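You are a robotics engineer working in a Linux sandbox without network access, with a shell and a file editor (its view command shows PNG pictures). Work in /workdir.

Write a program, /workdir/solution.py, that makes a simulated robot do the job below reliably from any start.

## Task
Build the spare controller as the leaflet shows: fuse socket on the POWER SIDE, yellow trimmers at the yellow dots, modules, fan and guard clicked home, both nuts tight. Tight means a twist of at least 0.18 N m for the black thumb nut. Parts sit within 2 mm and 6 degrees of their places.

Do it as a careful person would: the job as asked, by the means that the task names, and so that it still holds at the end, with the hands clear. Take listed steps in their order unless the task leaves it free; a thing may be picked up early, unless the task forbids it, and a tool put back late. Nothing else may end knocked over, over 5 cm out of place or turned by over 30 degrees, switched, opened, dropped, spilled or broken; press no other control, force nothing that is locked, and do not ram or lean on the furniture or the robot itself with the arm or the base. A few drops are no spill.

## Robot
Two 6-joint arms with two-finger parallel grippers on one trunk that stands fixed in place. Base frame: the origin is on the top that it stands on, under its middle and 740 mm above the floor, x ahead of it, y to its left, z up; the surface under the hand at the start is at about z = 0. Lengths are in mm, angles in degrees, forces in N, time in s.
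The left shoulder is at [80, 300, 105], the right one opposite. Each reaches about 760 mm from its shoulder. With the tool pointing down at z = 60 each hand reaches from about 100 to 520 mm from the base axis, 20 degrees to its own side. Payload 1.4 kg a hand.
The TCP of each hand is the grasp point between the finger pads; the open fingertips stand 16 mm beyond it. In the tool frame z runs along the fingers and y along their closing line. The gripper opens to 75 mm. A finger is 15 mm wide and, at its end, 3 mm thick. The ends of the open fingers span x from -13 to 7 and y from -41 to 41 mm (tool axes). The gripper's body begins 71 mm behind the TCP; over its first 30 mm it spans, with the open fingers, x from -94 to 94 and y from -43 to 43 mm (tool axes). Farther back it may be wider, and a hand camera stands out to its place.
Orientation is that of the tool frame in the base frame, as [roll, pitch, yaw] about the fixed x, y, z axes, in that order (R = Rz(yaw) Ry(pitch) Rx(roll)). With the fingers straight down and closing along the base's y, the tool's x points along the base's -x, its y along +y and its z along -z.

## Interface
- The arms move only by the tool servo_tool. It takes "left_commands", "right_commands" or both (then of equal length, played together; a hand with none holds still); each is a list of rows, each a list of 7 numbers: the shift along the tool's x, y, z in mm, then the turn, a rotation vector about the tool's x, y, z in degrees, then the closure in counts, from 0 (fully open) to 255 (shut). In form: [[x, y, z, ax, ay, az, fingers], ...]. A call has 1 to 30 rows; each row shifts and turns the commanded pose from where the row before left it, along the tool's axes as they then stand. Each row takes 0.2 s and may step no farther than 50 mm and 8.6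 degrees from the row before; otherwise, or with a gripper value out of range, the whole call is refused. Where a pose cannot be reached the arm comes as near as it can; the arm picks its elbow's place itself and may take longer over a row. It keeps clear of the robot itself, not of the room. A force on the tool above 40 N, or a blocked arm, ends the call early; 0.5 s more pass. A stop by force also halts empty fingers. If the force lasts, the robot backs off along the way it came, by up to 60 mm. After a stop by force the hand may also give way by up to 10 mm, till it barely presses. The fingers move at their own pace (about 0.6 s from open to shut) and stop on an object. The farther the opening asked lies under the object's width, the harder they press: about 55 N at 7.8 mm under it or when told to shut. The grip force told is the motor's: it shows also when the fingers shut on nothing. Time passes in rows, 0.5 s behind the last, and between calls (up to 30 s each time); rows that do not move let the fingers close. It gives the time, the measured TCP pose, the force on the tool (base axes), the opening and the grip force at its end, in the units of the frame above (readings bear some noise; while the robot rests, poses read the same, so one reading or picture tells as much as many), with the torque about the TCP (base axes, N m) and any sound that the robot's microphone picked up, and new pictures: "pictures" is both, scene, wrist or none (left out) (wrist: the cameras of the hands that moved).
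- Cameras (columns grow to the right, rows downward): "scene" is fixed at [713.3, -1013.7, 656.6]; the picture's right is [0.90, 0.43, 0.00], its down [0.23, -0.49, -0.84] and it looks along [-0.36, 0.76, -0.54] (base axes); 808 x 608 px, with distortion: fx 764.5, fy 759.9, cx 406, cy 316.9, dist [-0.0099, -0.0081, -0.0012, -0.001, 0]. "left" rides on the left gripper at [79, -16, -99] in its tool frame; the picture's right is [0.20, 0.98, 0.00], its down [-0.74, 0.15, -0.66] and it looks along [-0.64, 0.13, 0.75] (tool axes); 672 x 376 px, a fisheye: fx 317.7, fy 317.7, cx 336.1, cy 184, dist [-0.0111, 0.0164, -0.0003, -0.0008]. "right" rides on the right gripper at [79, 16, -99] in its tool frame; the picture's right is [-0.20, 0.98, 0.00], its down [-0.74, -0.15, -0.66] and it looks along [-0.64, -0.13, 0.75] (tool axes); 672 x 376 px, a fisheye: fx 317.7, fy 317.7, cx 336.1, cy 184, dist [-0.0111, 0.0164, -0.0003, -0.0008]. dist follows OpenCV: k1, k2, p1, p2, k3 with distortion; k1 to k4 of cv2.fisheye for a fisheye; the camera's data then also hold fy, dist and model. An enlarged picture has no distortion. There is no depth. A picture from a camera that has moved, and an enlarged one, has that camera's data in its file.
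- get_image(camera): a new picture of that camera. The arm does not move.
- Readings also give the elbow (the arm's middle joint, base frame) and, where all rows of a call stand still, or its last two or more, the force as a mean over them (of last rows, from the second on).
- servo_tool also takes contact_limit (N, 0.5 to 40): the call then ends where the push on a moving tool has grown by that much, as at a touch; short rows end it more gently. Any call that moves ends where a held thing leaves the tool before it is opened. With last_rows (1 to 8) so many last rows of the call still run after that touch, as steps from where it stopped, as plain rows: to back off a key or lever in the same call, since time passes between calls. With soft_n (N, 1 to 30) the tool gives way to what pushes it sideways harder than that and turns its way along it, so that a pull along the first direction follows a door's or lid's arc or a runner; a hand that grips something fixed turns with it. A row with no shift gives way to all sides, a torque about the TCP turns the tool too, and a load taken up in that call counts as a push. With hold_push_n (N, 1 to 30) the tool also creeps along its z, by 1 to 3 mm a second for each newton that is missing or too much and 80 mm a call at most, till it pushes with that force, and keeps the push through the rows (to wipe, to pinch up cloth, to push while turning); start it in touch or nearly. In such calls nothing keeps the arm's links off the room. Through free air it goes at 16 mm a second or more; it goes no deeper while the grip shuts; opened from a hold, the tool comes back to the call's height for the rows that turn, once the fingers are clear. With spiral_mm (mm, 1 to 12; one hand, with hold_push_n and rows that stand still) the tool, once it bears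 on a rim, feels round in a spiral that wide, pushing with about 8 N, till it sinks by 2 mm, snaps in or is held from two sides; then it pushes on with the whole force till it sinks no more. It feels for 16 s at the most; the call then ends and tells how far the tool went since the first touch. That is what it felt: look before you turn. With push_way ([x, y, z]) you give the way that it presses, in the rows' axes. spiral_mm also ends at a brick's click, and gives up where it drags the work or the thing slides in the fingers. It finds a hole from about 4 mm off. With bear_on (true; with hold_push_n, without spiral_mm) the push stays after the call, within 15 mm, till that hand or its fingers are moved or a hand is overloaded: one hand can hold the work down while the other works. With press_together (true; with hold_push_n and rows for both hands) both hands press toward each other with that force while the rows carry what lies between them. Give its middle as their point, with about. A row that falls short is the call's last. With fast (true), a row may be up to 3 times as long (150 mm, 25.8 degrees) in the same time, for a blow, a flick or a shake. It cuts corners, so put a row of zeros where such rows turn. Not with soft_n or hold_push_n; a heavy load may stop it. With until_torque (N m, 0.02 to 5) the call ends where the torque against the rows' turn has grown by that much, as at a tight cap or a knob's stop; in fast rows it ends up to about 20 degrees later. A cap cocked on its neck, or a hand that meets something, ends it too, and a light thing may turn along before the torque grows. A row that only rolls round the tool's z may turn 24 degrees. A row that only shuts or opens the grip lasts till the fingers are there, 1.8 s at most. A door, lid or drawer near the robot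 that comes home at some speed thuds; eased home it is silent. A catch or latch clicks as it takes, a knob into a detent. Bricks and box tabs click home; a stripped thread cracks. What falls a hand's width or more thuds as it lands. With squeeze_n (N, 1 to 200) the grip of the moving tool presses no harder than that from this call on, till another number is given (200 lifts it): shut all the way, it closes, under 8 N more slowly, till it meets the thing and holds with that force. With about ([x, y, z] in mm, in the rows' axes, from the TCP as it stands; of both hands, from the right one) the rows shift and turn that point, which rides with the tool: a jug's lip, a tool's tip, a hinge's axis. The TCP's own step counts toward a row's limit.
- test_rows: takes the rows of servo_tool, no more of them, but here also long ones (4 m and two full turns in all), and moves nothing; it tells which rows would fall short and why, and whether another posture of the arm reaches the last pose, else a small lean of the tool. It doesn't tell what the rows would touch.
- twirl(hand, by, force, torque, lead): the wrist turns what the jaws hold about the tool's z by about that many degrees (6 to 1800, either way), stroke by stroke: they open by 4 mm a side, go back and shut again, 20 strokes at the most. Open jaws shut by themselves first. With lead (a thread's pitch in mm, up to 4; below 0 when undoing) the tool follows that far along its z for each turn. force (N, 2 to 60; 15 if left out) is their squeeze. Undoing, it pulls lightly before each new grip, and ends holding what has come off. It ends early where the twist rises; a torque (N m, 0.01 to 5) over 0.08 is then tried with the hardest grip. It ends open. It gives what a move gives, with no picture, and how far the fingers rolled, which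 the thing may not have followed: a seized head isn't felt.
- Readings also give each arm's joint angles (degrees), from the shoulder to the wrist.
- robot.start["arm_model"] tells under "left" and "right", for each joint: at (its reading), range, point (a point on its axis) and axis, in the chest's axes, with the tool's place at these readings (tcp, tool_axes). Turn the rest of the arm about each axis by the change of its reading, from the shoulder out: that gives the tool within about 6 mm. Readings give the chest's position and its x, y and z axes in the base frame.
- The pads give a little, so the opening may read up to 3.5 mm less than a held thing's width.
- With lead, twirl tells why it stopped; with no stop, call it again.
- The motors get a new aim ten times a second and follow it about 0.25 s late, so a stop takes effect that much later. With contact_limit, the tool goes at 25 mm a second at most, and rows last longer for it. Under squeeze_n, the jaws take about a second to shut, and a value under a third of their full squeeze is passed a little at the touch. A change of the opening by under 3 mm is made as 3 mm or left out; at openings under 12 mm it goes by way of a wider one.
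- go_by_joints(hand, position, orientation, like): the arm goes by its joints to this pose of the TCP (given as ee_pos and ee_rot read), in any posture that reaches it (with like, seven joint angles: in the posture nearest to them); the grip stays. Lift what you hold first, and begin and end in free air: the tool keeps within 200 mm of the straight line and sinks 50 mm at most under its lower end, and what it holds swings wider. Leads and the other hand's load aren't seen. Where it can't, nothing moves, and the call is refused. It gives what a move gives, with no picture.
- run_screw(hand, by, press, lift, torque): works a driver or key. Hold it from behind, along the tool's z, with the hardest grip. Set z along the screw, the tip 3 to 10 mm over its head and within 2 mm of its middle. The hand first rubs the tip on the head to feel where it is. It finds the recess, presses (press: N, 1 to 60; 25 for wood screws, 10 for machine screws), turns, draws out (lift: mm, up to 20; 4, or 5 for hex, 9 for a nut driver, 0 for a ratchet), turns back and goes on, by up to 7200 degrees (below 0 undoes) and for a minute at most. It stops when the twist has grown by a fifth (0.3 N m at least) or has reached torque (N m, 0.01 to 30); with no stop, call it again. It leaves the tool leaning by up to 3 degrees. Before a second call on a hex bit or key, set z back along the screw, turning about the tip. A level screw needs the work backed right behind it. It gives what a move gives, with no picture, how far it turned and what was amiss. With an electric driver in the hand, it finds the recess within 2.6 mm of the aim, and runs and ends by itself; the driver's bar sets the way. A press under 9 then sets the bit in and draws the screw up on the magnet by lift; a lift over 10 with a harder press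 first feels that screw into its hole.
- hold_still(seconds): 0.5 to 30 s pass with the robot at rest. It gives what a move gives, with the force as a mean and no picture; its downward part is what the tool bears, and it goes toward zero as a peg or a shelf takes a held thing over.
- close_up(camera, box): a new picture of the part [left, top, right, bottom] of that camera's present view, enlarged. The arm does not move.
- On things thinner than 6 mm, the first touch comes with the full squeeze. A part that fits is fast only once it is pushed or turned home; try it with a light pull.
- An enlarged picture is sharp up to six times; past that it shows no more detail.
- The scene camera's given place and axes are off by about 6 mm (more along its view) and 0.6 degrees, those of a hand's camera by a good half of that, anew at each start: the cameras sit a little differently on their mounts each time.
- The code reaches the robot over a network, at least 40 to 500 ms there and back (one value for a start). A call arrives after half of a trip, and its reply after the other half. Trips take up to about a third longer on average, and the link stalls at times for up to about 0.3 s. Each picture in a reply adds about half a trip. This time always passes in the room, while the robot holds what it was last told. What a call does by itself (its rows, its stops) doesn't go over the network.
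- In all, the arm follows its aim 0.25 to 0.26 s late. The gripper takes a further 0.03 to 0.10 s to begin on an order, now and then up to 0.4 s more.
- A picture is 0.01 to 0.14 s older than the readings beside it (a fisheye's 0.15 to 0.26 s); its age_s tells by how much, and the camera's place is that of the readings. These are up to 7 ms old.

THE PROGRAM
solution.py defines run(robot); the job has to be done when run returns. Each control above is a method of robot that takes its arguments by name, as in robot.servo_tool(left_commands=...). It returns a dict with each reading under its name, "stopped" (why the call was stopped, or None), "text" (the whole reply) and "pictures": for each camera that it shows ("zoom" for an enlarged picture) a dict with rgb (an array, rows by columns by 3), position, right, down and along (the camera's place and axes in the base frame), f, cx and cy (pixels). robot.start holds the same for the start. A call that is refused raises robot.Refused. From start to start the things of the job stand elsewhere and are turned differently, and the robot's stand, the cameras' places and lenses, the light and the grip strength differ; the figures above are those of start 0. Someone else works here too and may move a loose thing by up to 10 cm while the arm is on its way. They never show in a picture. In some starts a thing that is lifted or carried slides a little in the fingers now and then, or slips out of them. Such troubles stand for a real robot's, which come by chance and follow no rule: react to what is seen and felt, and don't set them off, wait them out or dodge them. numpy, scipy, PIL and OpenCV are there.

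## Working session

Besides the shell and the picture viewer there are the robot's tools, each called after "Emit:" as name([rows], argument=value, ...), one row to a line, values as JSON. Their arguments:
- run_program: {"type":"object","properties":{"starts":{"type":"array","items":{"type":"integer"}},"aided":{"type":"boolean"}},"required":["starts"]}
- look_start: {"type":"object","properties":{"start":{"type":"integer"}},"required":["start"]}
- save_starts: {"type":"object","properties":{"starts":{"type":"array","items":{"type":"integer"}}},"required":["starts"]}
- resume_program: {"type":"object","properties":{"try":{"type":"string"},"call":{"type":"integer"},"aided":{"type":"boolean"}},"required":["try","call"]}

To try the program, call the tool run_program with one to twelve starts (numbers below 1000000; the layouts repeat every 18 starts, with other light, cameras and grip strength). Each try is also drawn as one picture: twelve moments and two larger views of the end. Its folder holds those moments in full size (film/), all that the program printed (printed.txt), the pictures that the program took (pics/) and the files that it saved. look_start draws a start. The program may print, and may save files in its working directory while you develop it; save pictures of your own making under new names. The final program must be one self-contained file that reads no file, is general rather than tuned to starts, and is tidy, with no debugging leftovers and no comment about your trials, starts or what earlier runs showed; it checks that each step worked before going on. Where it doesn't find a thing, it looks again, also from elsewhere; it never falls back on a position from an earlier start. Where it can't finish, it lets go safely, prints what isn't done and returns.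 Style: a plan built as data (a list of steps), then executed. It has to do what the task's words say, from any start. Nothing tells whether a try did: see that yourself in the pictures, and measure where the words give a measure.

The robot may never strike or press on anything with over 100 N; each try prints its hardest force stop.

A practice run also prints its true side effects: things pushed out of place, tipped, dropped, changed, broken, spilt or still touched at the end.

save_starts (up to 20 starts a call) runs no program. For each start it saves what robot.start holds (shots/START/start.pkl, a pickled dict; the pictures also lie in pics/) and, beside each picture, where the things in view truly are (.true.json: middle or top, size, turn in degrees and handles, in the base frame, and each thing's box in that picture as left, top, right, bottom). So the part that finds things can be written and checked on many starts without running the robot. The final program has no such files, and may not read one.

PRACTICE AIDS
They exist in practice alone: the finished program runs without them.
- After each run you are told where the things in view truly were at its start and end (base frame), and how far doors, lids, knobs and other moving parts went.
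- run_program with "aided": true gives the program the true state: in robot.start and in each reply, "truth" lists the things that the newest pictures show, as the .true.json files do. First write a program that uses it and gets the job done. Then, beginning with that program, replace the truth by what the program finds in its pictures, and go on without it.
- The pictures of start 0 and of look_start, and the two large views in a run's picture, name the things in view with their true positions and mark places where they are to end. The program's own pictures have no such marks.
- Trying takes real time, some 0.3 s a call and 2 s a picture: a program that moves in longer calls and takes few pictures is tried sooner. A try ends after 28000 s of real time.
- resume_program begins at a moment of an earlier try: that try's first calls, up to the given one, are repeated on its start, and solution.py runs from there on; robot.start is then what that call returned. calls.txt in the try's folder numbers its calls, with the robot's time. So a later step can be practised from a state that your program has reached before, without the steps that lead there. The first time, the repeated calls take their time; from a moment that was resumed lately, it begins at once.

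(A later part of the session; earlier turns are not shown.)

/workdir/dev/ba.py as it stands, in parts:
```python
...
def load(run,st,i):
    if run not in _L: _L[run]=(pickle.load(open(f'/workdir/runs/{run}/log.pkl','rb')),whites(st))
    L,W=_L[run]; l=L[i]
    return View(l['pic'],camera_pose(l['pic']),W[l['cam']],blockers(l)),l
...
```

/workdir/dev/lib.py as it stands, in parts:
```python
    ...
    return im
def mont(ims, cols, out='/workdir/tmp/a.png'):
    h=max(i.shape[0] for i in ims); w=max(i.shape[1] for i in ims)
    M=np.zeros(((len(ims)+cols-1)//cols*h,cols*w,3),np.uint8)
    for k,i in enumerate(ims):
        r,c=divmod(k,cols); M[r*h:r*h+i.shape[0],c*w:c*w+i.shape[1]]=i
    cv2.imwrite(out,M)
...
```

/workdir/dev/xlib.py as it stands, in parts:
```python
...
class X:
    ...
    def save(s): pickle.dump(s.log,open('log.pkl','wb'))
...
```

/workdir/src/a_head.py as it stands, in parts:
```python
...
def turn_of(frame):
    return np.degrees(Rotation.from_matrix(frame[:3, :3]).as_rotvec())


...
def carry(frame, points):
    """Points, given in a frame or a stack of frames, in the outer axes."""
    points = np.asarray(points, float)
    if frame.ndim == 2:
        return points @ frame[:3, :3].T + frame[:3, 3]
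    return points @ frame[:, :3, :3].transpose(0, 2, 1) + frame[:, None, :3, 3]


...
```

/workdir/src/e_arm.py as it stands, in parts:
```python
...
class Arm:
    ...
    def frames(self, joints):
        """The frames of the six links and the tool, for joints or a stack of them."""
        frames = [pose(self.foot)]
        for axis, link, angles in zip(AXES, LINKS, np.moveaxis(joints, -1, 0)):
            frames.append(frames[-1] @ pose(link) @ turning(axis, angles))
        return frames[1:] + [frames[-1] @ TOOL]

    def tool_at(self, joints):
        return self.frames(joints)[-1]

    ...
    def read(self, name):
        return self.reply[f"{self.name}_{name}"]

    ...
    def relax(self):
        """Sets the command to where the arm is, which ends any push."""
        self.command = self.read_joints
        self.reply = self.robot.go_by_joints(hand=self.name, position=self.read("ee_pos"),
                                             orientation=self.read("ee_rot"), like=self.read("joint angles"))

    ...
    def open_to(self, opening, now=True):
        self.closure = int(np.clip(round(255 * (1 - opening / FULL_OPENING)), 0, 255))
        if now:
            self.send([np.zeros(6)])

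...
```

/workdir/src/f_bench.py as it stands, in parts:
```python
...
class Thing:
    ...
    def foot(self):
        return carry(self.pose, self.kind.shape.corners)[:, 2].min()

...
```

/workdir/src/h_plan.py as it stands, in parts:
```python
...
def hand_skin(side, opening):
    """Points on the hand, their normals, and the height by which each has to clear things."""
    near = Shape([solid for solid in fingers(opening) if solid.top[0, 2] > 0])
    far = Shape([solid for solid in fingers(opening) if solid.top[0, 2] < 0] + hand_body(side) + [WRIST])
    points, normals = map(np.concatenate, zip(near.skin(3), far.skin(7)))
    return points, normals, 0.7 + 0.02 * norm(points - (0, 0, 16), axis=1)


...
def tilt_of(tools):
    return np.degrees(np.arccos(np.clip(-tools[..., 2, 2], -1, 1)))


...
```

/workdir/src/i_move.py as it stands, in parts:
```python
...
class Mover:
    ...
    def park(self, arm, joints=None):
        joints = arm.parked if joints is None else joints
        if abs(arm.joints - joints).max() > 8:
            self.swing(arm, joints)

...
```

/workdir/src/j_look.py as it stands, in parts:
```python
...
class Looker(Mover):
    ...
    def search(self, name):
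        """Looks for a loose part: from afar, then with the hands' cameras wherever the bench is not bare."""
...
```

```bash
cd /workdir; cat tmp/rr.py; for r in 034_start12 034_start4; do echo == $r; grep -n -E "meet|refused|TROUBLE" runs/$r/log.txt | cut -c1-420 | head -12; done
```

```text
import sys,re
run,a,b=sys.argv[1],int(sys.argv[2]),int(sys.argv[3])
for blk in open(f'/workdir/runs/{run}/replies.txt').read().split('--- ')[1:]:
    n=int(blk.split()[0])
    if a<=n<=b and 'close_up' not in blk[:30]:
        head=blk.split('\n')[0]; h='left' if 'left' in head else 'right'
        g=lambda k:(re.search(h+'_'+k+r': (.*)',blk) or [0,''])[1].replace(' ','')
        x=[l for l in blk.split('\n')[1:] if not re.match(r'(time_s|(left|right)_[a-z_ ]+:|chest|(left|right) joints allow)',l) and l.strip()]
        print(n,head.split()[1][:5],re.sub(r".*commands': |'|push_way.*",'',head)[:22] if 'servo' in head else '',g('ee_pos'),g('joint angles'),g('ft_force'),g('gripper_width'),' '.join(x)[:90])
== 034_start12
189:227    >  servo_tool left hand out of reach, approached as far as the arm can: row 17 (row 17: the arm would meet the robot's body; short by 2.0 mm and 8.0 degrees)
190:227 TROUBLE driver 3  the left arm was stopped: out of reach @ persist>fit>fetch>take>pick>reach_for>travel>go
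191:229 TROUBLE driver 3  go_by_joints was refused: it found no way there; nothing moved @ persist>recover>lift>go>follow>relax>call
192:231 TROUBLE driver 3  go_by_joints was refused: it found no way there; nothing moved @ persist>recover>lift>go>follow>relax>call
193:233 TROUBLE driver 3  go_by_joints was refused: it found no way there; nothing moved @ persist>recover>lift>go>follow>relax>call
194:235 TROUBLE driver 3  go_by_joints was refused: it found no way there; nothing moved @ persist>recover>lift>go>follow>relax>call
195:237 TROUBLE driver 3  go_by_joints was refused: it found no way there; nothing moved @ persist>recover>lift>go>follow>relax>call
196:239 TROUBLE driver 3  go_by_joints was refused: it found no way there; nothing moved @ persist>recover>lift>go>follow>relax>call
== 034_start4
2:14 TROUBLE getting bearings  the leaflet is not to be seen @ persist>get_bearings>spot_leaflet
140:170    >  servo_tool left hand out of reach, approached as far as the arm can: row 11 (row 11: the arm would meet the robot's body; short by 4.0 mm and 0.0 degrees)
141:170 TROUBLE driver 2  the left arm was stopped: out of reach @ persist>fit>fetch>take>pick>reach_for>travel>go
148:183    >  servo_tool left hand out of reach, approached as far as the arm can: row 5 (row 5: the arm would meet the robot's body; short by 4.0 mm and 0.0 degrees)
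149:183 TROUBLE driver 2  the left arm was stopped: out of reach @ persist>fit>fetch>take>pick>go
154:191    >  servo_tool left hand out of reach, approached as far as the arm can: row 22 (row 22: the arm would meet the robot's body; short by 6.0 mm and 7.0 degrees)
155:191 TROUBLE driver 2  the left arm was stopped: out of reach @ persist>fit>fetch>take>pick>reach_for>travel>go
166:210    >  servo_tool left hand out of reach, approached as far as the arm can: row 9 (row 9: the arm would meet the robot's body; short by 2.0 mm and 8.0 degrees)
167:210 TROUBLE driver 2  the left arm was stopped: out of reach @ persist>fit>fetch>put_aside>set_down>travel>go
183:233    >  servo_tool left hand out of reach, approached as far as the arm can: row 28 (row 28: the arm would meet the robot's body; short by 7.0 mm and 0.0 degrees)
184:233 TROUBLE driver 2  the left arm was stopped: out of reach @ persist>fit>fetch>put_aside>set_down>travel>go
186:237    >  servo_tool left hand out of reach, approached as far as the arm can: row 2 (row 2: the arm would meet the robot's body; short by 17.0 mm and 0.0 degrees)
```

```bash
cd /workdir; python tmp/rr.py 034_start12 224 230; for n in 170 183 191 210 233 237; do python tmp/rr.py 034_start4 $n $n; done; grep -A14 -e '--- 227 ' runs/034_start12/replies.txt | cut -c1-400
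```

```text
224 servo 4} [189.3,396.9,98.8] [7.2,-15.0,0.0,135.5,78.6,116.6,-75.2] [0.5,0.4,-0.3] 74.8 
225 go_by  [189.2,396.7,98.9] [7.3,-15.0,0.0,135.5,78.6,116.6,-75.0] [0.5,-0.4,0.4] 74.8 
227 servo 30} [121.8,398.7,167.8] [2.9,-53.6,0.0,130.2,84.6,127.1,-2.1] [-0.2,0.7,-1.0] 32.2 left hand out of reach, approached as far as the arm can: row 17 (row 17: the arm would me
228 servo 1} [121.8,398.7,167.8] [2.9,-53.6,0.0,130.2,84.6,127.1,-2.1] [-1.0,0.4,-0.9] 32.2 
229 servo 1} [122.0,398.6,167.8] [3.0,-53.6,0.0,130.2,84.5,127.1,-2.2] [-0.5,0.8,-0.8] 40.3 
230 servo 1} [122.1,398.6,167.9] [3.0,-53.6,0.0,130.2,84.5,127.1,-2.2] [-0.2,0.3,-1.4] 40.3 
170 servo 11} [145.2,408.8,65.7] [-71.2,-32.5,0.0,141.3,71.4,89.4,92.0] [-0.7,0.5,1.0] 36.0 left hand out of reach, approached as far as the arm can: row 11 (row 11: the arm would me
183 servo 5} [143.8,411.8,28.5] [-63.5,-30.3,0.0,148.0,62.9,96.1,100.5] [-0.6,1.1,0.7] 30.0 left hand out of reach, approached as far as the arm can: row 5 (row 5: the arm would meet
191 servo 29} [141.0,387.0,100.7] [-51.0,-29.5,0.0,131.2,73.5,86.5,-2.3] [3.3,2.1,4.5] 28.3 left hand out of reach, approached as far as the arm can: row 22 (row 22: the arm would me
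210 servo 28} [138.3,391.5,82.9] [-43.5,-21.5,0.0,132.1,72.0,91.7,-10.2] [0.7,-0.5,0.3] 21.0 left hand out of reach, approached as far as the arm can: row 9 (row 9: the arm would meet
233 servo 29} [180.3,470.0,74.1] [-87.1,-28.8,0.0,146.6,45.5,36.1,-61.9] [-0.8,1.1,0.5] 13.2 left hand out of reach, approached as far as the arm can: row 28 (row 28: the arm would me
237 servo 2} [179.0,470.0,72.6] [-87.4,-28.0,0.0,146.5,46.0,36.0,-63.0] [-0.1,0.3,0.5] 13.2 left hand out of reach, approached as far as the arm can: row 2 (row 2: the arm would meet
--- 227 servo_tool {'left_commands': 30}
time_s: 402.5
left_ee_pos: [121.8, 398.7, 167.8]
left_ee_rot: [142.3, 17.5, 175.3]
left_ft_force: [-0.2, 0.7, -1.0]
left_moment: [-0.02, 0.02, -0.03]
left_gripper_width: 32.2
left_finger_force: 0.0
left_joint angles: [2.9, -53.6, 0.0, 130.2, 84.6, 127.1, -2.1]
left_elbow: [-132.2, 310.0, 262.0]
left hand out of reach, approached as far as the arm can: row 17 (row 17: the arm would meet the robot's body; short by 2.0 mm and 8.0 degrees)
right_ee_pos: [-157.9, -518.4, 346.9]
right_ee_rot: [179.8, 40.1, 45.4]
right_ft_force: [0.1, -0.7, 0.3]
right_moment: [-0.03, -0.04, -0.01]
```

```bash
cd /workdir; cat > solution.py <<'EOF'
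import sys; sys.path.insert(0,'/workdir/dev')
import lib
from lib import *
def run(robot):
    job=Job(robot); arm=job.arms[0]
    rnd=np.random.default_rng(int(abs(robot.start['left_ee_pos'][0])*10))
    for a in job.arms[1:]: job.park(a)
    arm.open_to(30+45*(rnd.uniform()<0.5))
    job.go(arm,[np.array([0,10,100,70,0,0.])]); arm.relax()
    j0=arm.read_joints; out=[]; t0=time.time()
    while len(out)<900 and time.time()-t0<420:
        j=rnd.uniform([-100,-70,80,0,-85,-116],[60,40,170,86,85,116])
        T=arm.tool_at(j)
        if not(-5<T[2,3]<260) or tilt_of(T)>70: continue
        if norm(T[:2,3]-arm.foot[:2])>240 and norm(T[:2,3])>260: continue
        w=(T@inv(TOOL))[:3,3]-arm.foot
        if w[:2]@[np.cos(np.radians(j[0])),np.sin(np.radians(j[0]))]<30: continue
        js=np.r_[np.linspace(j0,j,31)]
        tools=arm.tool_at(js)
        rows=[[*map(float,np.r_[s[:3,3],turn_of(s)]),arm.closure] for s in inv(tools[:-1])@tools[1:]]
        try: r=robot.test_rows(left_commands=rows)
        except robot.Refused as e: print('ref',e); continue
        out.append((js,r['text'],arm.opening))
        if len(out)<6: print(r['text'])
    pickle.dump(out,open('probe.pkl','wb')); print(len(out))
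EOF
```

```text
(no output)
```

Emit:
run_program(starts=[11,12])

```text
start 11: the program ran to its end; ended at 64 s after 906 calls; force stops 0; side effects: none; picture: runs/035_start11/film.png
truly, at the start (base frame, mm): circuit board middle [138.0, 111.0, 10.0], turned 88.0 degrees; blue hood middle [385.0, 349.0, 23.0], turned -83.0 degrees; motor driver middle [463.0, -218.0, 8.0], turned -82.0 degrees; motor driver middle [234.0, -72.0, 8.0], turned 163.0 degrees; motor driver middle [149.0, -6.0, 8.0], turned -174.0 degrees; motor driver middle [460.0, -285.0, 8.0], turned 175.0 degrees; motor driver middle [103.0, -56.0, 8.0], turned -154.0 degrees; red fuse middle [361.0, -64.0, 4.0], turned 137.0 degrees; terminal block middle [475.0, -39.0, 7.0], turned -132.0 degrees; radio module middle [155.0, -110.0, 8.0], turned 161.0 degrees; black fan middle [436.0, -109.0, 10.0], turned 170.0 degrees; white fan guard middle [382.0, -337.0, 5.0], turned 111.0 degrees; black thumb nut middle [418.0, 102.0, 8.0], turned -90.0 degrees; black thumb nut middle [451.0, 23.0, 8.0], turned 155.0 degrees; t-shaped letter middle [345.0, -455.0, 9.0], turned 175.0 degrees; l-shaped letter middle [260.0, -455.0, 9.0], turned 80.0 degrees
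truly, at the end (base frame, mm): circuit board middle [138.0, 111.0, 10.0], turned 88.0 degrees; blue hood middle [385.0, 349.0, 23.0], turned -83.0 degrees; motor driver middle [463.0, -218.0, 8.0], turned -82.0 degrees; motor driver middle [234.0, -72.0, 8.0], turned 163.0 degrees; motor driver middle [149.0, -6.0, 8.0], turned -174.0 degrees; motor driver middle [460.0, -285.0, 8.0], turned 175.0 degrees; motor driver middle [103.0, -56.0, 8.0], turned -154.0 degrees; red fuse middle [361.0, -64.0, 4.0], turned 137.0 degrees; terminal block middle [475.0, -39.0, 7.0], turned -132.0 degrees; radio module middle [155.0, -110.0, 8.0], turned 161.0 degrees; black fan middle [436.0, -109.0, 10.0], turned 170.0 degrees; white fan guard middle [382.0, -337.0, 5.0], turned 111.0 degrees; black thumb nut middle [418.0, 102.0, 8.0], turned -90.0 degrees; black thumb nut middle [451.0, 23.0, 8.0], turned 155.0 degrees; leaflet middle [614.0, 50.0, 133.0], turned -90.0 degrees
left hand would fall short: row 20, 21, 22, 23, 24, 25, 26, 27, 28, 29, 30 (row 20: the arm would meet the robot's body; short by 6.0 mm and 3.0 degrees; no clear posture reaches the last pose from here)
every row is in reach
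every row is in reach
left hand would fall short: row 24, 25, 26, 27, 28, 29, 30 (row 24: the arm would meet the robot's body; short by 8.0 mm and 2.0 degrees; no clear posture reaches the last pose from here)
every row is in reach
900

start 12: the program ran to its end; ended at 112 s after 906 calls; force stops 0; side effects: none; picture: runs/035_start12/film.png
truly, at the start (base frame, mm): circuit board middle [252.0, 606.0, 18.0], turned 7.0 degrees; blue hood middle [499.0, 682.0, 23.0], turned -29.0 degrees; motor driver middle [195.0, 345.0, 8.0], turned 52.0 degrees; motor driver middle [302.0, 310.0, 12.0], turned 105.0 degrees; motor driver middle [96.0, 64.0, 8.0], turned -122.0 degrees; motor driver middle [353.0, 446.0, 8.0], turned 108.0 degrees; motor driver middle [173.0, 418.0, 8.0], turned -108.0 degrees; red fuse middle [194.0, 82.0, 4.0], turned -74.0 degrees; terminal block middle [254.0, -35.0, 7.0], turned 125.0 degrees; radio module middle [143.0, 148.0, 8.0], turned -89.0 degrees; black fan middle [449.0, 199.0, 10.0], turned -21.0 degrees; white fan guard middle [431.0, 65.0, 5.0], turned -15.0 degrees; black thumb nut middle [452.0, 499.0, 8.0], turned -2.0 degrees; black thumb nut middle [409.0, 302.0, 8.0], turned 114.0 degrees; o-shaped letter middle [430.0, -235.0, 9.0], turned -70.0 degrees; e-shaped letter middle [345.0, -235.0, 9.0], turned -115.0 degrees
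truly, at the end (base frame, mm): circuit board middle [252.0, 606.0, 18.0], turned 7.0 degrees; blue hood middle [499.0, 682.0, 23.0], turned -29.0 degrees; motor driver middle [195.0, 345.0, 8.0], turned 52.0 degrees; motor driver middle [302.0, 310.0, 12.0], turned 105.0 degrees; motor driver middle [96.0, 64.0, 8.0], turned -122.0 degrees; motor driver middle [353.0, 446.0, 8.0], turned 108.0 degrees; motor driver middle [173.0, 418.0, 8.0], turned -108.0 degrees; red fuse middle [194.0, 82.0, 4.0], turned -74.0 degrees; terminal block middle [254.0, -35.0, 7.0], turned 125.0 degrees; radio module middle [143.0, 148.0, 8.0], turned -89.0 degrees; black fan middle [449.0, 199.0, 10.0], turned -21.0 degrees; white fan guard middle [431.0, 65.0, 5.0], turned -15.0 degrees; black thumb nut middle [452.0, 499.0, 8.0], turned -2.0 degrees; black thumb nut middle [409.0, 302.0, 8.0], turned 114.0 degrees; leaflet middle [614.0, 350.0, 133.0], turned -90.0 degrees
every row is in reach
every row is in reach
every row is in reach
every row is in reach
every row is in reach
900
```

```bash
cd /workdir; cat > tmp/sc1.py <<'EOF'
import sys; sys.path.insert(0,'/workdir/dev')
from lib import *
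import collections
class R:
    start=pickle.load(open('/workdir/shots/11/start.pkl','rb'))
arm=Arm(R,'left')
free=[];hit=[];why=collections.Counter()
for r in ('035_start11','035_start12'):
    for js,txt,op in pickle.load(open(f'/workdir/runs/{r}/probe.pkl','rb')):
        m=re.search(r'\(row (\d+): ([^;]*);(.*)',txt)
        if not m: free+=[np.r_[j,op] for j in js[8::2]]; why['ok']+=1; continue
        n=int(m[1]); why[m[2]]+=1
        free+=[np.r_[j,op] for j in js[n-1:7:-2]]
        if 'meet' in m[2]: hit.append(np.r_[js[n],op,js[n-1]])
print(why); free=np.array(free); hit=np.array(hit); print(free.shape,hit.shape,set(free[:,6]))
np.savez('/workdir/tmp/sc.npz',free=free,hit=hit)
for h in hit[:25]:
    T=arm.tool_at(h[:6]); print(h[:6].round(),(T[:3,3]-arm.foot).round(),T[:3,3].round())
EOF
python tmp/sc1.py
```

```text
Counter({'ok': 1130, "the arm would meet the robot's body": 667, 'the arm would meet the other arm': 3})
(18918, 7) (670, 13) {np.float64(75.0), np.float64(30.4)}
[-11. -32. 144.  75. -24.  53.] [97. 83. 88.] [157. 383.  88.]
[ 21.  11. 150.  49. -48.  43.] [ 38. 170.  27.] [ 98. 470.  27.]
[-16. -34. 131.  80.  18.  15.] [ 77. -65. 116.] [137. 235. 116.]
[-32.   1. 140.  76.  10.  87.] [ 73. -27.  22.] [133. 273.  22.]
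[-19.  11. 138.  57. -37.   7.] [148.  60.  22.] [208. 360.  22.]
[-86.  25. 132.  77. -18. -40.] [ 30. -64.  28.] [ 90. 236.  28.]
[-60.  11. 138.  80. -14.  68.] [100. -15.  49.] [160. 285.  49.]
[ -1. -35. 142.  62.  28.   1.] [119. -80.  82.] [179. 220.  82.]
[ -4. -22. 137.  70.  34.  10.] [ 99. -94.  90.] [159. 206.  90.]
[ 34.   2. 148.  64. -49.  54.] [ -2. 177.  72.] [ 58. 477.  72.]
[-85.   5. 113.  53. -40. -84.] [ 101. -310.   80.] [161. -10.  80.]
[-33. -43. 134.  74.  15.  22.] [ 75. -81. 113.] [135. 219. 113.]
[-89. -39. 153.  56. -34.  65.] [ 128. -117.   77.] [188. 183.  77.]
[-62.   4. 134.  63.  -6.  -4.] [ 68. -96.  19.] [128. 204.  19.]
[-44.  28. 147.  52.  16. -23.] [-24. -65. -26.] [ 36. 235. -26.]
[-80.  -1. 136.  58.  45.  57.] [ -63. -173.   32.] [ -3. 127.  32.]
[ 34. -43. 143.  74.   7. 104.] [94. 91. 75.] [154. 391.  75.]
[-14.   2. 138.  77. -15. -61.] [ 71. -12.  36.] [131. 288.  36.]
[ -8.  21. 132.  83. -34. -23.] [84. 66. 70.] [144. 366.  70.]
[ 34. -48. 141.  76.  35.  -8.] [113. -46. 118.] [173. 254. 118.]
[ 22. -31. 138.  57. -29.   8.] [112. 138.  97.] [172. 438.  97.]
[-36.  11. 141.  76. -22. -59.] [53. -5. 30.] [113. 295.  30.]
[-53. -22. 138.  78. -11.  48.] [102. -31.  80.] [162. 269.  80.]
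[ 35. -27. 144.  73.  29.  59.] [96.  9. 52.] [156. 309.  52.]
[ 24. -29. 134.  77. -10.  15.] [69. 75. 95.] [129. 375.  95.]
```

```bash
cd /workdir; cat > tmp/sc2.py <<'EOF'
import sys; sys.path.insert(0,'/workdir/dev')
from lib import *
class R:
    start=pickle.load(open('/workdir/shots/11/start.pkl','rb'))
arm=Arm(R,'left')
d=np.load('/workdir/tmp/sc.npz'); hit=d['hit']; free=d['free']
def segd(P,a,b):
    a=a[:,None]; b=b[:,None]; t=np.clip(((P-a)*(b-a)).sum(-1)/((b-a)**2).sum(-1),0,1)
    return norm(P-a-t[...,None]*(b-a),axis=-1)
def dists(J,op):
    F=arm.frames(J); pts=hand_skin(1,op)[0][::7]; pts=pts[pts[:,2]>-160]
    P=carry(F[-1],pts); n=len(J); o=np.ones((n,1))
    out=[];who=[]
    for a,b in [(o*[60,300,0],o*[60,300,105]),(F[1][:,:3,3],F[2][:,:3,3]),(o*[0,0,0],o*[0,0,140]),(o*[0,0,90],o*[-140,0,550])]:
        D=segd(P,a,b); out.append(D.min(1)); who.append(pts[D.argmin(1)])
    return np.array(out).T,np.array(who)
mid=(hit[:,:6]+hit[:,7:])/2
import matplotlib; matplotlib.use('Agg'); import matplotlib.pyplot as plt
fig,ax=plt.subplots(2,3,figsize=(15,9))
for k,op in enumerate((30,75)):
    m=abs(hit[:,6]-op)<1; D,W=dists(mid[m],op); f=free[abs(free[:,6]-op)<1][::3]; Df,_=dists(f[:,:6],op)
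    ax[k,0].plot(Df[:,0],Df[:,1],'g.',ms=2); ax[k,0].plot(D[:,0],D[:,1],'r.',ms=4); ax[k,0].axis([0,200,0,200])
    ax[k,1].plot(Df[:,2],Df[:,3],'g.',ms=2); ax[k,1].plot(D[:,2],D[:,3],'r.',ms=4); ax[k,1].axis([0,200,0,200])
    q=D[:,0]<110
    s=ax[k,2].scatter(W[0][q,0]+np.random.randn(q.sum()),W[0][q,2]+np.random.randn(q.sum()),c=D[q,0],cmap='jet'); plt.colorbar(s)
plt.tight_layout(); plt.savefig('/workdir/tmp/a.png',dpi=70)
EOF
python tmp/sc2.py
```

```text
Traceback (most recent call last):
  File "/workdir/tmp/sc2.py", line 18, in <module>
    import matplotlib; matplotlib.use('Agg'); import matplotlib.pyplot as plt
    ^^^^^^^^^^^^^^^^^
ModuleNotFoundError: No module named 'matplotlib'
```

```bash
cd /workdir; cat > dev/plot.py <<'EOF'
import numpy as np,cv2
def scat(sets,lim,size=420,title=''):
    im=np.full((size,size,3),255,np.uint8); x0,x1,y0,y1=lim
    for k in range(5):
        p=int(k*(size-1)/4); cv2.line(im,(p,0),(p,size),(220,220,220)); cv2.line(im,(0,p),(size,p),(220,220,220))
        cv2.putText(im,f'{x0+(x1-x0)*k/4:g}',(min(p,size-30),size-3),0,.35,(0,0,0)); cv2.putText(im,f'{y1-(y1-y0)*k/4:g}',(1,min(max(p,10),size-14)),0,.35,(0,0,0))
    for x,y,c,r in sets:
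        cs=c if np.ndim(c)==2 else [c]*len(x)
        for a,b,cc in zip(x,y,cs):
            if np.isfinite(a+b): cv2.circle(im,(int((a-x0)/(x1-x0)*size),int((y1-b)/(y1-y0)*size)),r,tuple(map(int,cc)),-1)
    cv2.putText(im,title,(40,12),0,.45,(0,0,0)); return im
def jet(v,lo,hi): return cv2.applyColorMap(np.uint8(np.clip((np.asarray(v)-lo)/(hi-lo),0,1)*255)[:,None],cv2.COLORMAP_JET)[:,0]
EOF
python - <<'EOF'
s=open('/workdir/tmp/sc2.py').read()
s=s[:s.index('import matplotlib')]+'''from plot import *
ims=[]
for k,op in enumerate((30,75)):
    m=abs(hit[:,6]-op)<1; D,W=dists(mid[m],op); f=free[abs(free[:,6]-op)<1][::3]; Df,_=dists(f[:,:6],op)
    ims.append(scat([(Df[:,0],Df[:,1],(0,160,0),1),(D[:,0],D[:,1],(0,0,255),2)],[0,200,0,200],title='turret vs upper'))
    ims.append(scat([(Df[:,2],Df[:,3],(0,160,0),1),(D[:,2],D[:,3],(0,0,255),2)],[0,200,0,200],title='stand vs pole'))
    q=D[:,0]<110
    ims.append(scat([(W[0][q,0]+np.random.randn(q.sum()),W[0][q,2]+np.random.randn(q.sum()),jet(D[q,0],40,100),2)],[-100,100,-160,40]))
mont(ims,3)
'''
open('/workdir/tmp/sc2.py','w').write(s)
EOF
python tmp/sc2.py
```

```text
(no output)
```

View /workdir/tmp/a.png

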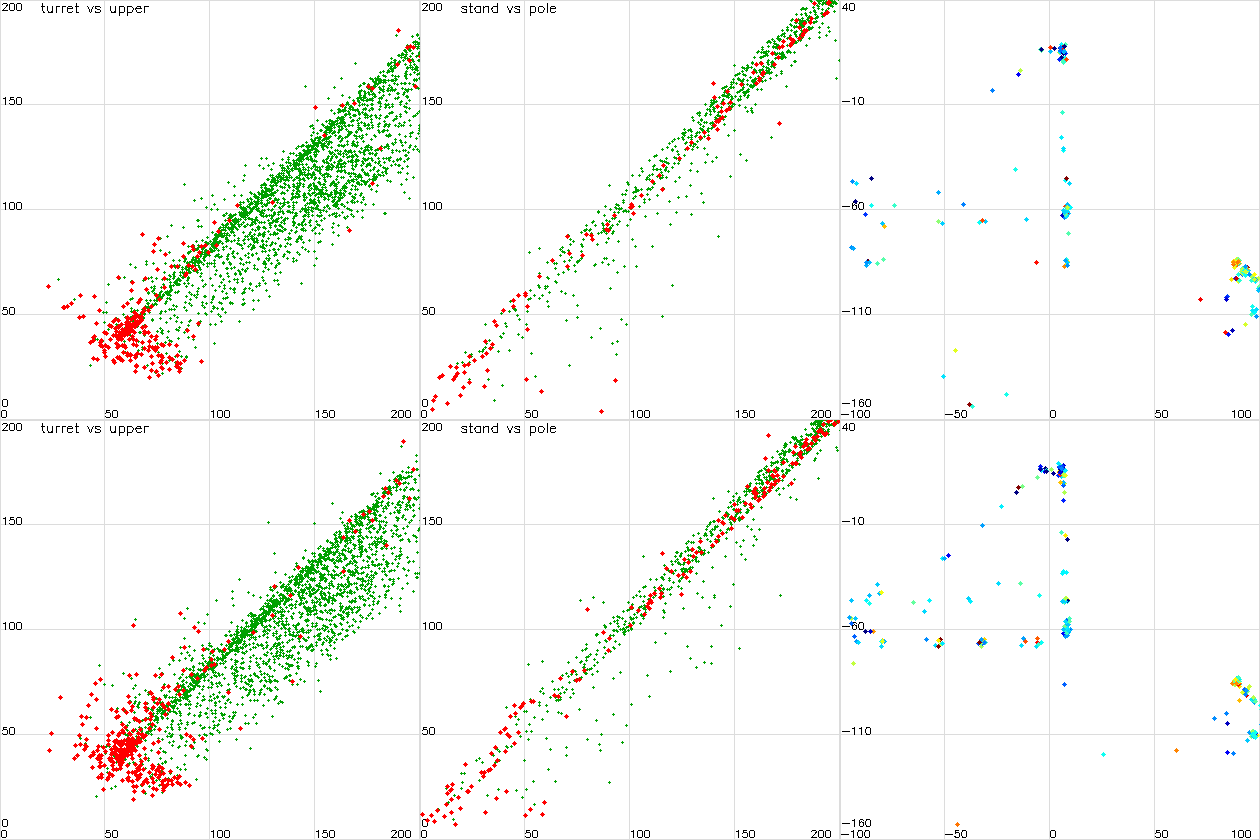

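```bash
cd /workdir; cat > tmp/sc3.py <<'EOF'
import sys; sys.path.insert(0,'/workdir/dev')
from lib import *
from plot import *
class R:
    start=pickle.load(open('/workdir/shots/11/start.pkl','rb'))
arm=Arm(R,'left')
d=np.load('/workdir/tmp/sc.npz'); hit=d['hit']; free=d['free']
def segd(P,a,b):
    a=a[:,None]; b=b[:,None]; t=np.clip(((P-a)*(b-a)).sum(-1)/((b-a)**2).sum(-1),0,1)
    return norm(P-a-t[...,None]*(b-a),axis=-1)
def prep(J,op):
    F=arm.frames(J); return F,op
S0=np.array([[0,0,10,10],[0,0,-60,20],[-75,0,-65,25],[-44,0,-120,35],[90,-5,-100,25],[-44,0,-180,45],[-25,0,-25,15]],float)
YS=np.array([.5,.3,.3,0,0,0,.5])
x0=np.r_[S0.ravel(),YS, 0,105,50, 0,0,35, 50,140, 30, 10]
def gaps(x,D,full=False):
    F,op=D; S=x[:28].reshape(7,4); ys=x[28:35]; z0,z1,rt,ox,oz,ru,rs,zs,rp,rf=x[35:]
    n=len(op); o=np.ones((n,1))
    P=[];Rr=[]
    for sg in (1,-1):
        p=np.tile(S[:,:3],(n,1,1)); two=YS>0
        p[:,two,1]=sg*(abs(S[two,1])+ys[two]*op[:,None]); P.append(p if sg>0 else p[:,two]); Rr.append(S[:,3] if sg>0 else S[two,3])
    P=np.concatenate(P,1); Rr=np.concatenate(Rr)
    P=np.einsum('nij,nkj->nki',F[-1][:,:3,:3],P)+F[-1][:,None,:3,3]
    G=[segd(P,o*[60,300,z0],o*[60,300,z1])-rt, segd(P,carry(F[1],[[ox,0,oz]])[:,0],carry(F[1],[[ox,0,264]])[:,0])-ru,
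       segd(P,o*[0,0,0],o*[0,0,zs])-rs, segd(P,o*[0,0,90],o*[-140,0,550])-rp]
    q=np.maximum(abs(P-[60,300,0])-[37,101,3],0); G.append(norm(q,axis=-1)-rf)
    G=np.array(G)-Rr
    return G if full else G.min((0,2))
mid=(hit[:,:6]*.6+hit[:,7:]*.4); H=prep(mid,hit[:,6]); Fa=prep(free[:,:6],free[:,6])
x=x0
for it in range(3):
    g=gaps(x,Fa); f=free[g<25][::2]; Fr=prep(f[:,:6],f[:,6])
    def res(x): return np.r_[gaps(x,H)/3,np.minimum(gaps(x,Fr)-1,0)/3,(x-x0)/np.r_[[25]*28,[.3]*7,[25]*10]]
    x=least_squares(res,x,loss='cauchy',f_scale=1.5,max_nfev=25).x
    print(np.percentile(gaps(x,H),[5,25,50,75,90,95,98]),np.percentile(gaps(x,Fa),[.1,.5,1,2]))
print(x[:28].reshape(7,4),x[28:35],x[35:])
G=gaps(x,H,True); g=G.min((0,2)); 
print(np.array([[((G[b,:,k]==g)&(g<8)).sum() for k in range(G.shape[2])] for b in range(5)]))
for h,gg in zip(hit[g>10],g[g>10]):
    T=arm.tool_at(h[:6]); print(h[:7].round(),(T[:3,3]-arm.foot).round(),T[:3,3].round(),round(gg))
np.save('/workdir/tmp/scx.npy',x)
EOF
time python tmp/sc3.py | head -70
```

```text
[-7.15 -2.47  1.42  6.53 14.24 23.93 36.36] [-7.26 -2.26  0.36  3.91]
[-7.15 -2.58  1.44  6.12 14.36 22.72 37.29] [-6.27 -2.17  0.51  3.95]
[-7.06 -2.39  1.25  6.41 14.19 21.95 35.29] [-6.28 -1.89  0.45  3.72]
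[[  -2.96   11.99   15.72    2.89]
 [-156.83    0.12 -215.68   25.52]
 [ -78.13    0.11  -69.19   21.07]
 [ -32.73   -1.41  -98.86   46.63]
 [  70.38  -17.4  -117.27   19.24]
 [ -84.8    32.51 -200.87   15.82]
 [ -11.93    2.74  -58.16   23.1 ]] [   0.43 -121.1     0.55    0.     -0.     -0.      0.5 ] [ 56.48 117.07  43.59  13.74  -8.65  35.57  45.94  57.74  19.31   5.34]
[[  6   0   1   0   3   0   0   2   0   0   0]
 [  5   0  19  25 253   0  52   1   0  13  40]
 [ 10   0   1   0   3   1   0  19   0   7   2]
 [  4   0   2   0  10   3   1  12   0   6   0]
 [ 16   0   1   0   1   1   4  12   0   2   4]]
[ 21.  11. 150.  49. -48.  43.  75.] [ 38. 170.  27.] [ 98. 470.  27.] 19
[ 34.   2. 148.  64. -49.  54.  75.] [ -2. 177.  72.] [ 58. 477.  72.] 25
[-85.   5. 113.  53. -40. -84.  75.] [ 101. -310.   80.] [161. -10.  80.] 12
[-89. -39. 153.  56. -34.  65.  75.] [ 128. -117.   77.] [188. 183.  77.] 22
[-48.  27. 133.  68. -41. -62.  75.] [124. -18.  -3.] [184. 282.  -3.] 19
[-45.   2. 133.  69.  10. -30.  75.] [  42. -115.   41.] [102. 185.  41.] 23
[-90.  39.  81.  35.  -5.  61.  75.] [  51. -509.   20.] [ 111. -209.   20.] 109
[-99.  28.  88.  10.  -6.  13.  75.] [ -59. -558.  110.] [   1. -258.  110.] 70
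[-85. -27. 151.  28.  35.  20.  75.] [ -66. -211.   43.] [-6. 89. 43.] 10
[-53. -12. 135.  76.   5. -38.  75.] [ 25. -99.  67.] [ 85. 201.  67.] 12
[ 31.  12. 138.  66. -36. -65.  75.] [ 50. 107.   5.] [110. 407.   5.] 20
[ 37.  -0. 150.  47. -32.  41.  75.] [ 19. 154.   6.] [ 79. 454.   6.] 12
[-47.  11. 131.  70.   4.  24.  75.] [ 78. -73.  25.] [138. 227.  25.] 11
[-38.  -7. 139.  66.  10. -36.  75.] [  49. -107.   38.] [109. 193.  38.] 18
[-51.  -8. 141.  58.  28. -37.  75.] [   3. -164.   45.] [ 63. 136.  45.] 22
[-59. -18. 135.  75.  -7. -75.  75.] [  44. -115.   61.] [104. 185.  61.] 14
[-65. -22. 151.  54. -26. 100.  75.] [163. -85.  37.] [223. 215.  37.] 13
[  8.  26. 136.  71. -24.  25.  75.] [57. 94. 30.] [117. 394.  30.] 11
[ 43.  17. 142.  67.  22. -81.  75.] [130. -20.   8.] [190. 280.   8.] 16
[ 39.  25. 125.  83. -10.  28.  75.] [44. 99. 51.] [104. 399.  51.] 20
[ 30.  -3. 149.  27. -43.   3.  75.] [ 89. 186.   1.] [149. 486.   1.] 15
[-92.  21. 126.  80.  37.  40.  75.] [ -81. -110.   49.] [-21. 190.  49.] 11
[-51. -34. 139.  51. -31. -14.  75.] [168. -89.  96.] [228. 211.  96.] 10
[-77. -32. 141.  44.  35.  13.  75.] [ -42. -207.   94.] [18. 93. 94.] 13
[ -58.  -19.  149.   54.   29. -102.   75.] [ -17. -196.   45.] [ 43. 104.  45.] 22
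[-88.  25.  93.  19.  32.  73.  75.] [ -38. -529.   99.] [  22. -229.   99.] 107
[-72.  37. 102.   6.  61.  94.  75.] [  37. -512.   13.] [  97. -212.   13.] 83
[-67.  -1. 135.  15.  38. -64.  75.] [  -4. -338.   80.] [ 56. -38.  80.] 18
[-28.   8. 133.  77.  18. -14.  75.] [ 47. -95.  59.] [107. 205.  59.] 25
[-48. -51. 156.  53.  10. -82.  75.] [  47. -158.   49.] [107. 142.  49.] 11
[-33.  -2. 147.  68. -43. -82.  75.] [107.  29.  19.] [167. 329.  19.] 10
[-41.   5. 129.  79.  11. -69.  75.] [  45. -136.   57.] [105. 164.  57.] 38
[-13.   2. 147.  62.  27. -62.  75.] [  58. -126.   26.] [118. 174.  26.] 12
[-96.  23. 118.  59. -50.  47.  75.] [ 124. -256.   60.] [184.  44.  60.] 11
[-39. -51. 162.  45.  50. 104.  75.] [  65. -179.   48.] [125. 121.  48.] 14
[-77.   3. 164.  35. -61. 105.  75.] [188. -75.  31.] [248. 225.  31.] 22
[ 31. -25. 142.  71. -36. -68.  75.] [ 57. 109.  59.] [117. 409.  59.] 15
[-34.   9. 142.  70.  44. -40.  75.] [   2. -166.   72.] [ 62. 134.  72.] 32
[-60.  -3. 143.  59.  45. -63.  75.] [ -59. -190.   71.] [  1. 110.  71.] 15
[ 35.   8. 141.  64. -31. -37.  75.] [30. 99. 14.] [ 90. 399.  14.] 14
[-37.   5. 136.  72.  40.  79.  75.] [  46. -128.   29.] [106. 172.  29.] 38
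[-72. -15. 131.  78. -11. -19.  75.] [ 47. -88.  83.] [107. 212.  83.] 18
[-76.  32.  88.  27.  36. -38.  75.] [  -3. -495.   86.] [  57. -195.   86.] 77
[-61.   4. 139.  62.  25. -71.  75.] [ -29. -168.   25.] [ 31. 132.  25.] 23
[ -65.  -38.  153.   54.  -20. -109.   75.] [  88. -143.   28.] [148. 157.  28.] 18
[-74.  18. 115.  37.  20. -59.  75.] [   3. -349.   14.] [ 63. -49.  14.] 11
[ 12.   2. 146.  64. -38.  37.  75.] [ 49. 137.  52.] [109. 437.  52.] 16
[-75.  28. 116.  16.  59. -50.  75.] [ -62. -385.   44.] [ -2. -85.  44.] 12
[ 32.  -3. 136.  72. -11. -37.  75.] [76. 54. 40.] [136. 354.  40.] 25
[-24.  -1. 138.  72.  41.  -1.  75.] [  36. -138.   79.] [ 96. 162.  79.] 13
[-56. -56. 162.  39.  19. -38.  75.] [  20. -170.   39.] [ 80. 130.  39.] 14
[-48. -17. 137.  72.  13. -13.  75.] [ 26. -99.  66.] [ 86. 201.  66.] 14
[-39. -20. 137.  74.  18.  60.  75.] [ 75. -80.  59.] [135. 220.  59.] 12
[-35. -33. 155.  52.  27. -85.  75.] [  43. -170.   45.] [103. 130.  45.] 18
[-43.  11. 133.  75.   2.  42.  75.] [ 80. -44.  33.] [140. 256.  33.] 19Exception ignored on flushing sys.stdout:
BrokenPipeError: [Errno 32] Broken pipe

real	0m22.624s
user	0m28.265s
sys	0m0.096s
```

```bash
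cd /workdir; cat > tmp/sc4.py <<'EOF'
import sys; sys.path.insert(0,'/workdir/dev')
from lib import *
from plot import *
class R:
    start=pickle.load(open('/workdir/shots/11/start.pkl','rb'))
arm=Arm(R,'left')
d=np.load('/workdir/tmp/sc.npz'); hit=d['hit']; free=d['free']
def near(J): 
    T=arm.tool_at(J[:,:6])[:,:3,3]; return (norm(T[:,:2],axis=1)>170)&(T[:,1]>60)&(J[:,2]>105)
hit=hit[near(hit)]; free=free[near(free)]
# carve: points near the body that free hands have occupied
def cloud(J,op):
    F=arm.frames(J); pts=hand_skin(1,op)[0][::3]; pts=pts[pts[:,2]>-160]
    return F,carry(F[-1],pts),pts
ims=[]
for op in (30,75):
    f=free[abs(free[:,6]-op)<1]; F,P,pts=cloud(f[:,:6],op)
    Q=P.reshape(-1,3)-[60,300,0]
    m=(Q[:,2]<30)&(Q[:,2]>-10)&(abs(Q[:,:2])<200).all(1); q=Q[m][::3]
    ims.append(scat([(q[:,0],q[:,1],jet(q[:,2],0,30),0)],[-200,200,-200,200],title='low xy'))
    r=norm(Q[:,:2],axis=1); m=(r<150); q=np.c_[r,Q[:,2]][m][::3]
    ims.append(scat([(q[:,0],q[:,1],(0,120,0),0)],[0,200,0,200],title='r z'))
    L=np.einsum('nji,nkj->nki',F[1][:,:3,:3],P-F[1][:,None,:3,3]); cam=np.broadcast_to(pts[:,0]>30,L.shape[:2]).ravel(); L=L.reshape(-1,3)
    m=(L[:,0]<100)&(abs(L[:,1])<25); 
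    ims.append(scat([(L[m&~cam,0],L[m&~cam,2],(0,120,0),0),(L[m&cam,0],L[m&cam,2],(200,0,0),0)],[-100,200,-100,200],title='upper x z'))
mont(ims,3)
EOF
python tmp/sc4.py
```

```text
(no output)
```

View /workdir/tmp/a.png

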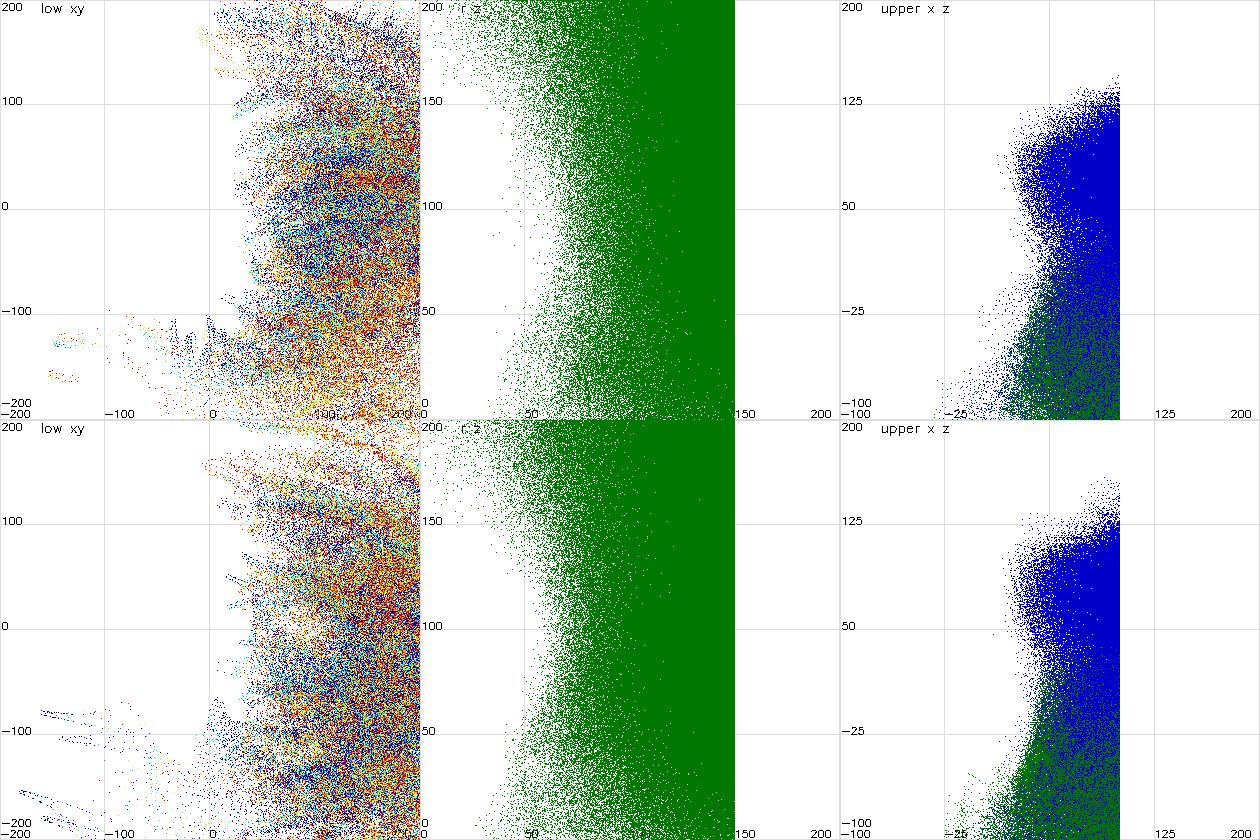

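```bash
cd /workdir; cat > tmp/sc5.py <<'EOF'
import sys; sys.path.insert(0,'/workdir/dev')
from lib import *
class R:
    start=pickle.load(open('/workdir/shots/11/start.pkl','rb'))
arm=Arm(R,'left')
d=np.load('/workdir/tmp/sc.npz'); hit=d['hit']; free=d['free']
def near(J): 
    T=arm.tool_at(J[:,:6])[:,:3,3]; return (norm(T[:,:2],axis=1)>170)&(T[:,1]>60)&(J[:,2]>105)
hit=hit[near(hit)]; free=free[near(free)]
def segd(P,a,b):
    a=a[:,None]; b=b[:,None]; t=np.clip(((P-a)*(b-a)).sum(-1)/((b-a)**2).sum(-1),0,1)
    return norm(P-a-t[...,None]*(b-a),axis=-1)
S0=np.array([[0,0,5,10],[-10,10,-55,20],[-75,10,-65,25],[-44,0,-110,40],[85,-5,-105,25]],float)
YS=np.array([.5,.5,.5,0,0])
x0=np.r_[S0.ravel(), 0,35, 45,10,  37,101,3,5]
def gaps(x,D,full=False):
    F,op=D; S=x[:20].reshape(5,4); ox,ru,rt,zt,px,py,pz,rf=x[20:]
    n=len(op); o=np.ones((n,1)); P=[];Rr=[]
    for sg in (1,-1):
        p=np.tile(S[:,:3],(n,1,1)); two=YS>0
        p[:,two,1]=sg*(S[two,1]+YS[two]*op[:,None]); P.append(p if sg>0 else p[:,two]); Rr.append(S[:,3] if sg>0 else S[two,3])
    P=np.concatenate(P,1); Rr=np.concatenate(Rr)
    P=np.einsum('nij,nkj->nki',F[-1][:,:3,:3],P)+F[-1][:,None,:3,3]
    G=[segd(P,o*[60,300,0],o*[60,300,105])-rt, segd(P,carry(F[1],[[ox,0,0]])[:,0],carry(F[1],[[ox,0,264]])[:,0])-ru]
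    q=np.maximum(abs(P-[60,300,0])-[px,py,pz],0); G.append(norm(q,axis=-1)-rf)
    G=np.array(G)-Rr
    return G if full else G.min((0,2))
for mode in ('op','full'):
    O=(lambda o:o) if mode=='op' else (lambda o:o*0+75)
    mid=(hit[:,:6]*.6+hit[:,7:]*.4); H=arm.frames(mid),O(hit[:,6]); Fa=arm.frames(free[:,:6]),O(free[:,6])
    x=x0
    for it in range(2):
        g=gaps(x,Fa); f=free[g<25][::2]; Fr=arm.frames(f[:,:6]),O(f[:,6])
        def res(x): return np.r_[gaps(x,H)/4,np.minimum(gaps(x,Fr)-1,0)/4,(x-x0)/12]
        x=least_squares(res,x,loss='soft_l1',f_scale=1.5,max_nfev=30).x
    print(mode,len(hit),np.percentile(gaps(x,H),[5,25,50,75,90,95,98]),np.percentile(gaps(x,Fa),[.1,.5,1,2]))
    print(x[:20].reshape(5,4),x[20:])
    G=gaps(x,H,True); g=G.min((0,2)); 
    print(np.array([[((G[b,:,k]==g)).sum() for k in range(G.shape[2])] for b in range(3)]))
    for o in (30,75): print(o,np.percentile(g[abs(hit[:,6]-o)<1],[5,25,50,75,90,95,98]))
EOF
time python tmp/sc5.py | head -70
```

```text
op 534 [-0.15  0.74  0.74  0.74  0.88  0.88  1.96] [0.53 0.53 0.53 0.74]
[[  11.23    4.92   -8.9    13.81]
 [   2.6    18.13  -57.24   13.95]
 [ -75.92    8.45  -62.68   13.79]
 [ -43.16    0.69 -108.71   14.16]
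 [  98.36  -18.37 -115.14   13.85]] [ -1.57  26.87  17.33  10.   106.27 175.43 154.61 -14.69]
[[  3   0   0   0   0   0   0   0]
 [  2   0   0   0  45   1   0   0]
 [ 26 190   2  66  56  37 216   3]]
30 [-0.15  0.74  0.74  0.84  0.88  0.88  3.67]
75 [-0.05  0.74  0.74  0.74  0.87  0.88  0.9 ]
full 534 [0.53 0.81 0.85 0.85 0.85 0.85 0.87] [0.53 0.53 0.53 0.81]
[[  26.45    5.04  -13.14   12.19]
 [  -9.9    26.64  -49.31    5.89]
 [ -93.93   20.77  -71.41   12.17]
 [ -42.6    -0.79 -107.48   12.51]
 [  88.46  -19.37 -124.99   12.24]] [ 39.07  -0.21   9.4   10.   136.66 150.14 129.16 -13.04]
[[  2   0   0   0   0   1   0   0]
 [  0   0   1   0  14   1   1   1]
 [282   0  12  94  62 292   0   5]]
30 [0.53 0.81 0.85 0.85 0.85 0.85 0.87]
75 [0.53 0.81 0.85 0.85 0.85 0.85 0.87]
real	0m18.197s
user	0m28.526s
sys	0m0.093s
```

```bash
cd /workdir; sed -i 's|q=np.maximum(abs(P-\[60,300,0\])-\[px,py,pz\],0); G.append(norm(q,axis=-1)-rf)|q=abs(P-[60,300,-50])-[px,py,pz+50]; G.append(norm(np.maximum(q,0),axis=-1)+np.minimum(q.max(-1),0))|' tmp/sc5.py; time python tmp/sc5.py | head -70
```

```text
op 534 [-7.3  -3.05  0.86  4.55  7.54  9.64 13.94] [-8.12 -2.84 -0.29  2.66]
[[  13.9    14.01   -1.9    -2.46]
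 [ -13.33    2.83  -64.91   26.18]
 [ -80.21    3.56  -70.64   22.75]
 [ -32.83    0.29 -106.13   45.27]
 [  70.45  -17.15 -118.96   19.87]] [ 14.48  34.81  38.53  10.    29.83 106.54  68.42   5.  ]
[[  6   0   2   0   1   3   1   2]
 [ 15  48  16  17 255   6  41  12]
 [ 35   9   6   3   7  32   8   9]]
30 [-6.96 -2.43  1.1   4.77  7.45  8.79 12.13]
75 [-7.57 -3.37  0.58  4.27  7.65  9.89 16.14]
full 534 [-7.72 -2.89  1.29  4.89  8.85 11.22 17.45] [-11.48  -4.74  -2.14   1.5 ]
[[  10.12   22.47   30.73  -37.9 ]
 [ -17.04   -8.04  -73.79    3.41]
 [ -74.71  -14.88  -98.19    6.85]
 [ -32.55    0.62 -124.42   24.07]
 [  40.27  -13.29 -131.29   10.62]] [ 69.81  21.18  45.    10.    45.87 141.3   95.84   5.  ]
[[  0   0   0   0   0   0   0   0]
 [  0  55  18  51 254   0  39  13]
 [ 36   7   3   3  10  30   9   6]]
30 [-10.23  -3.87  -0.17   3.87   7.28   9.83  13.15]
75 [-6.66 -1.52  2.41  5.63  9.49 12.75 18.92]
real	0m11.575s
user	0m20.002s
sys	0m0.080s
```

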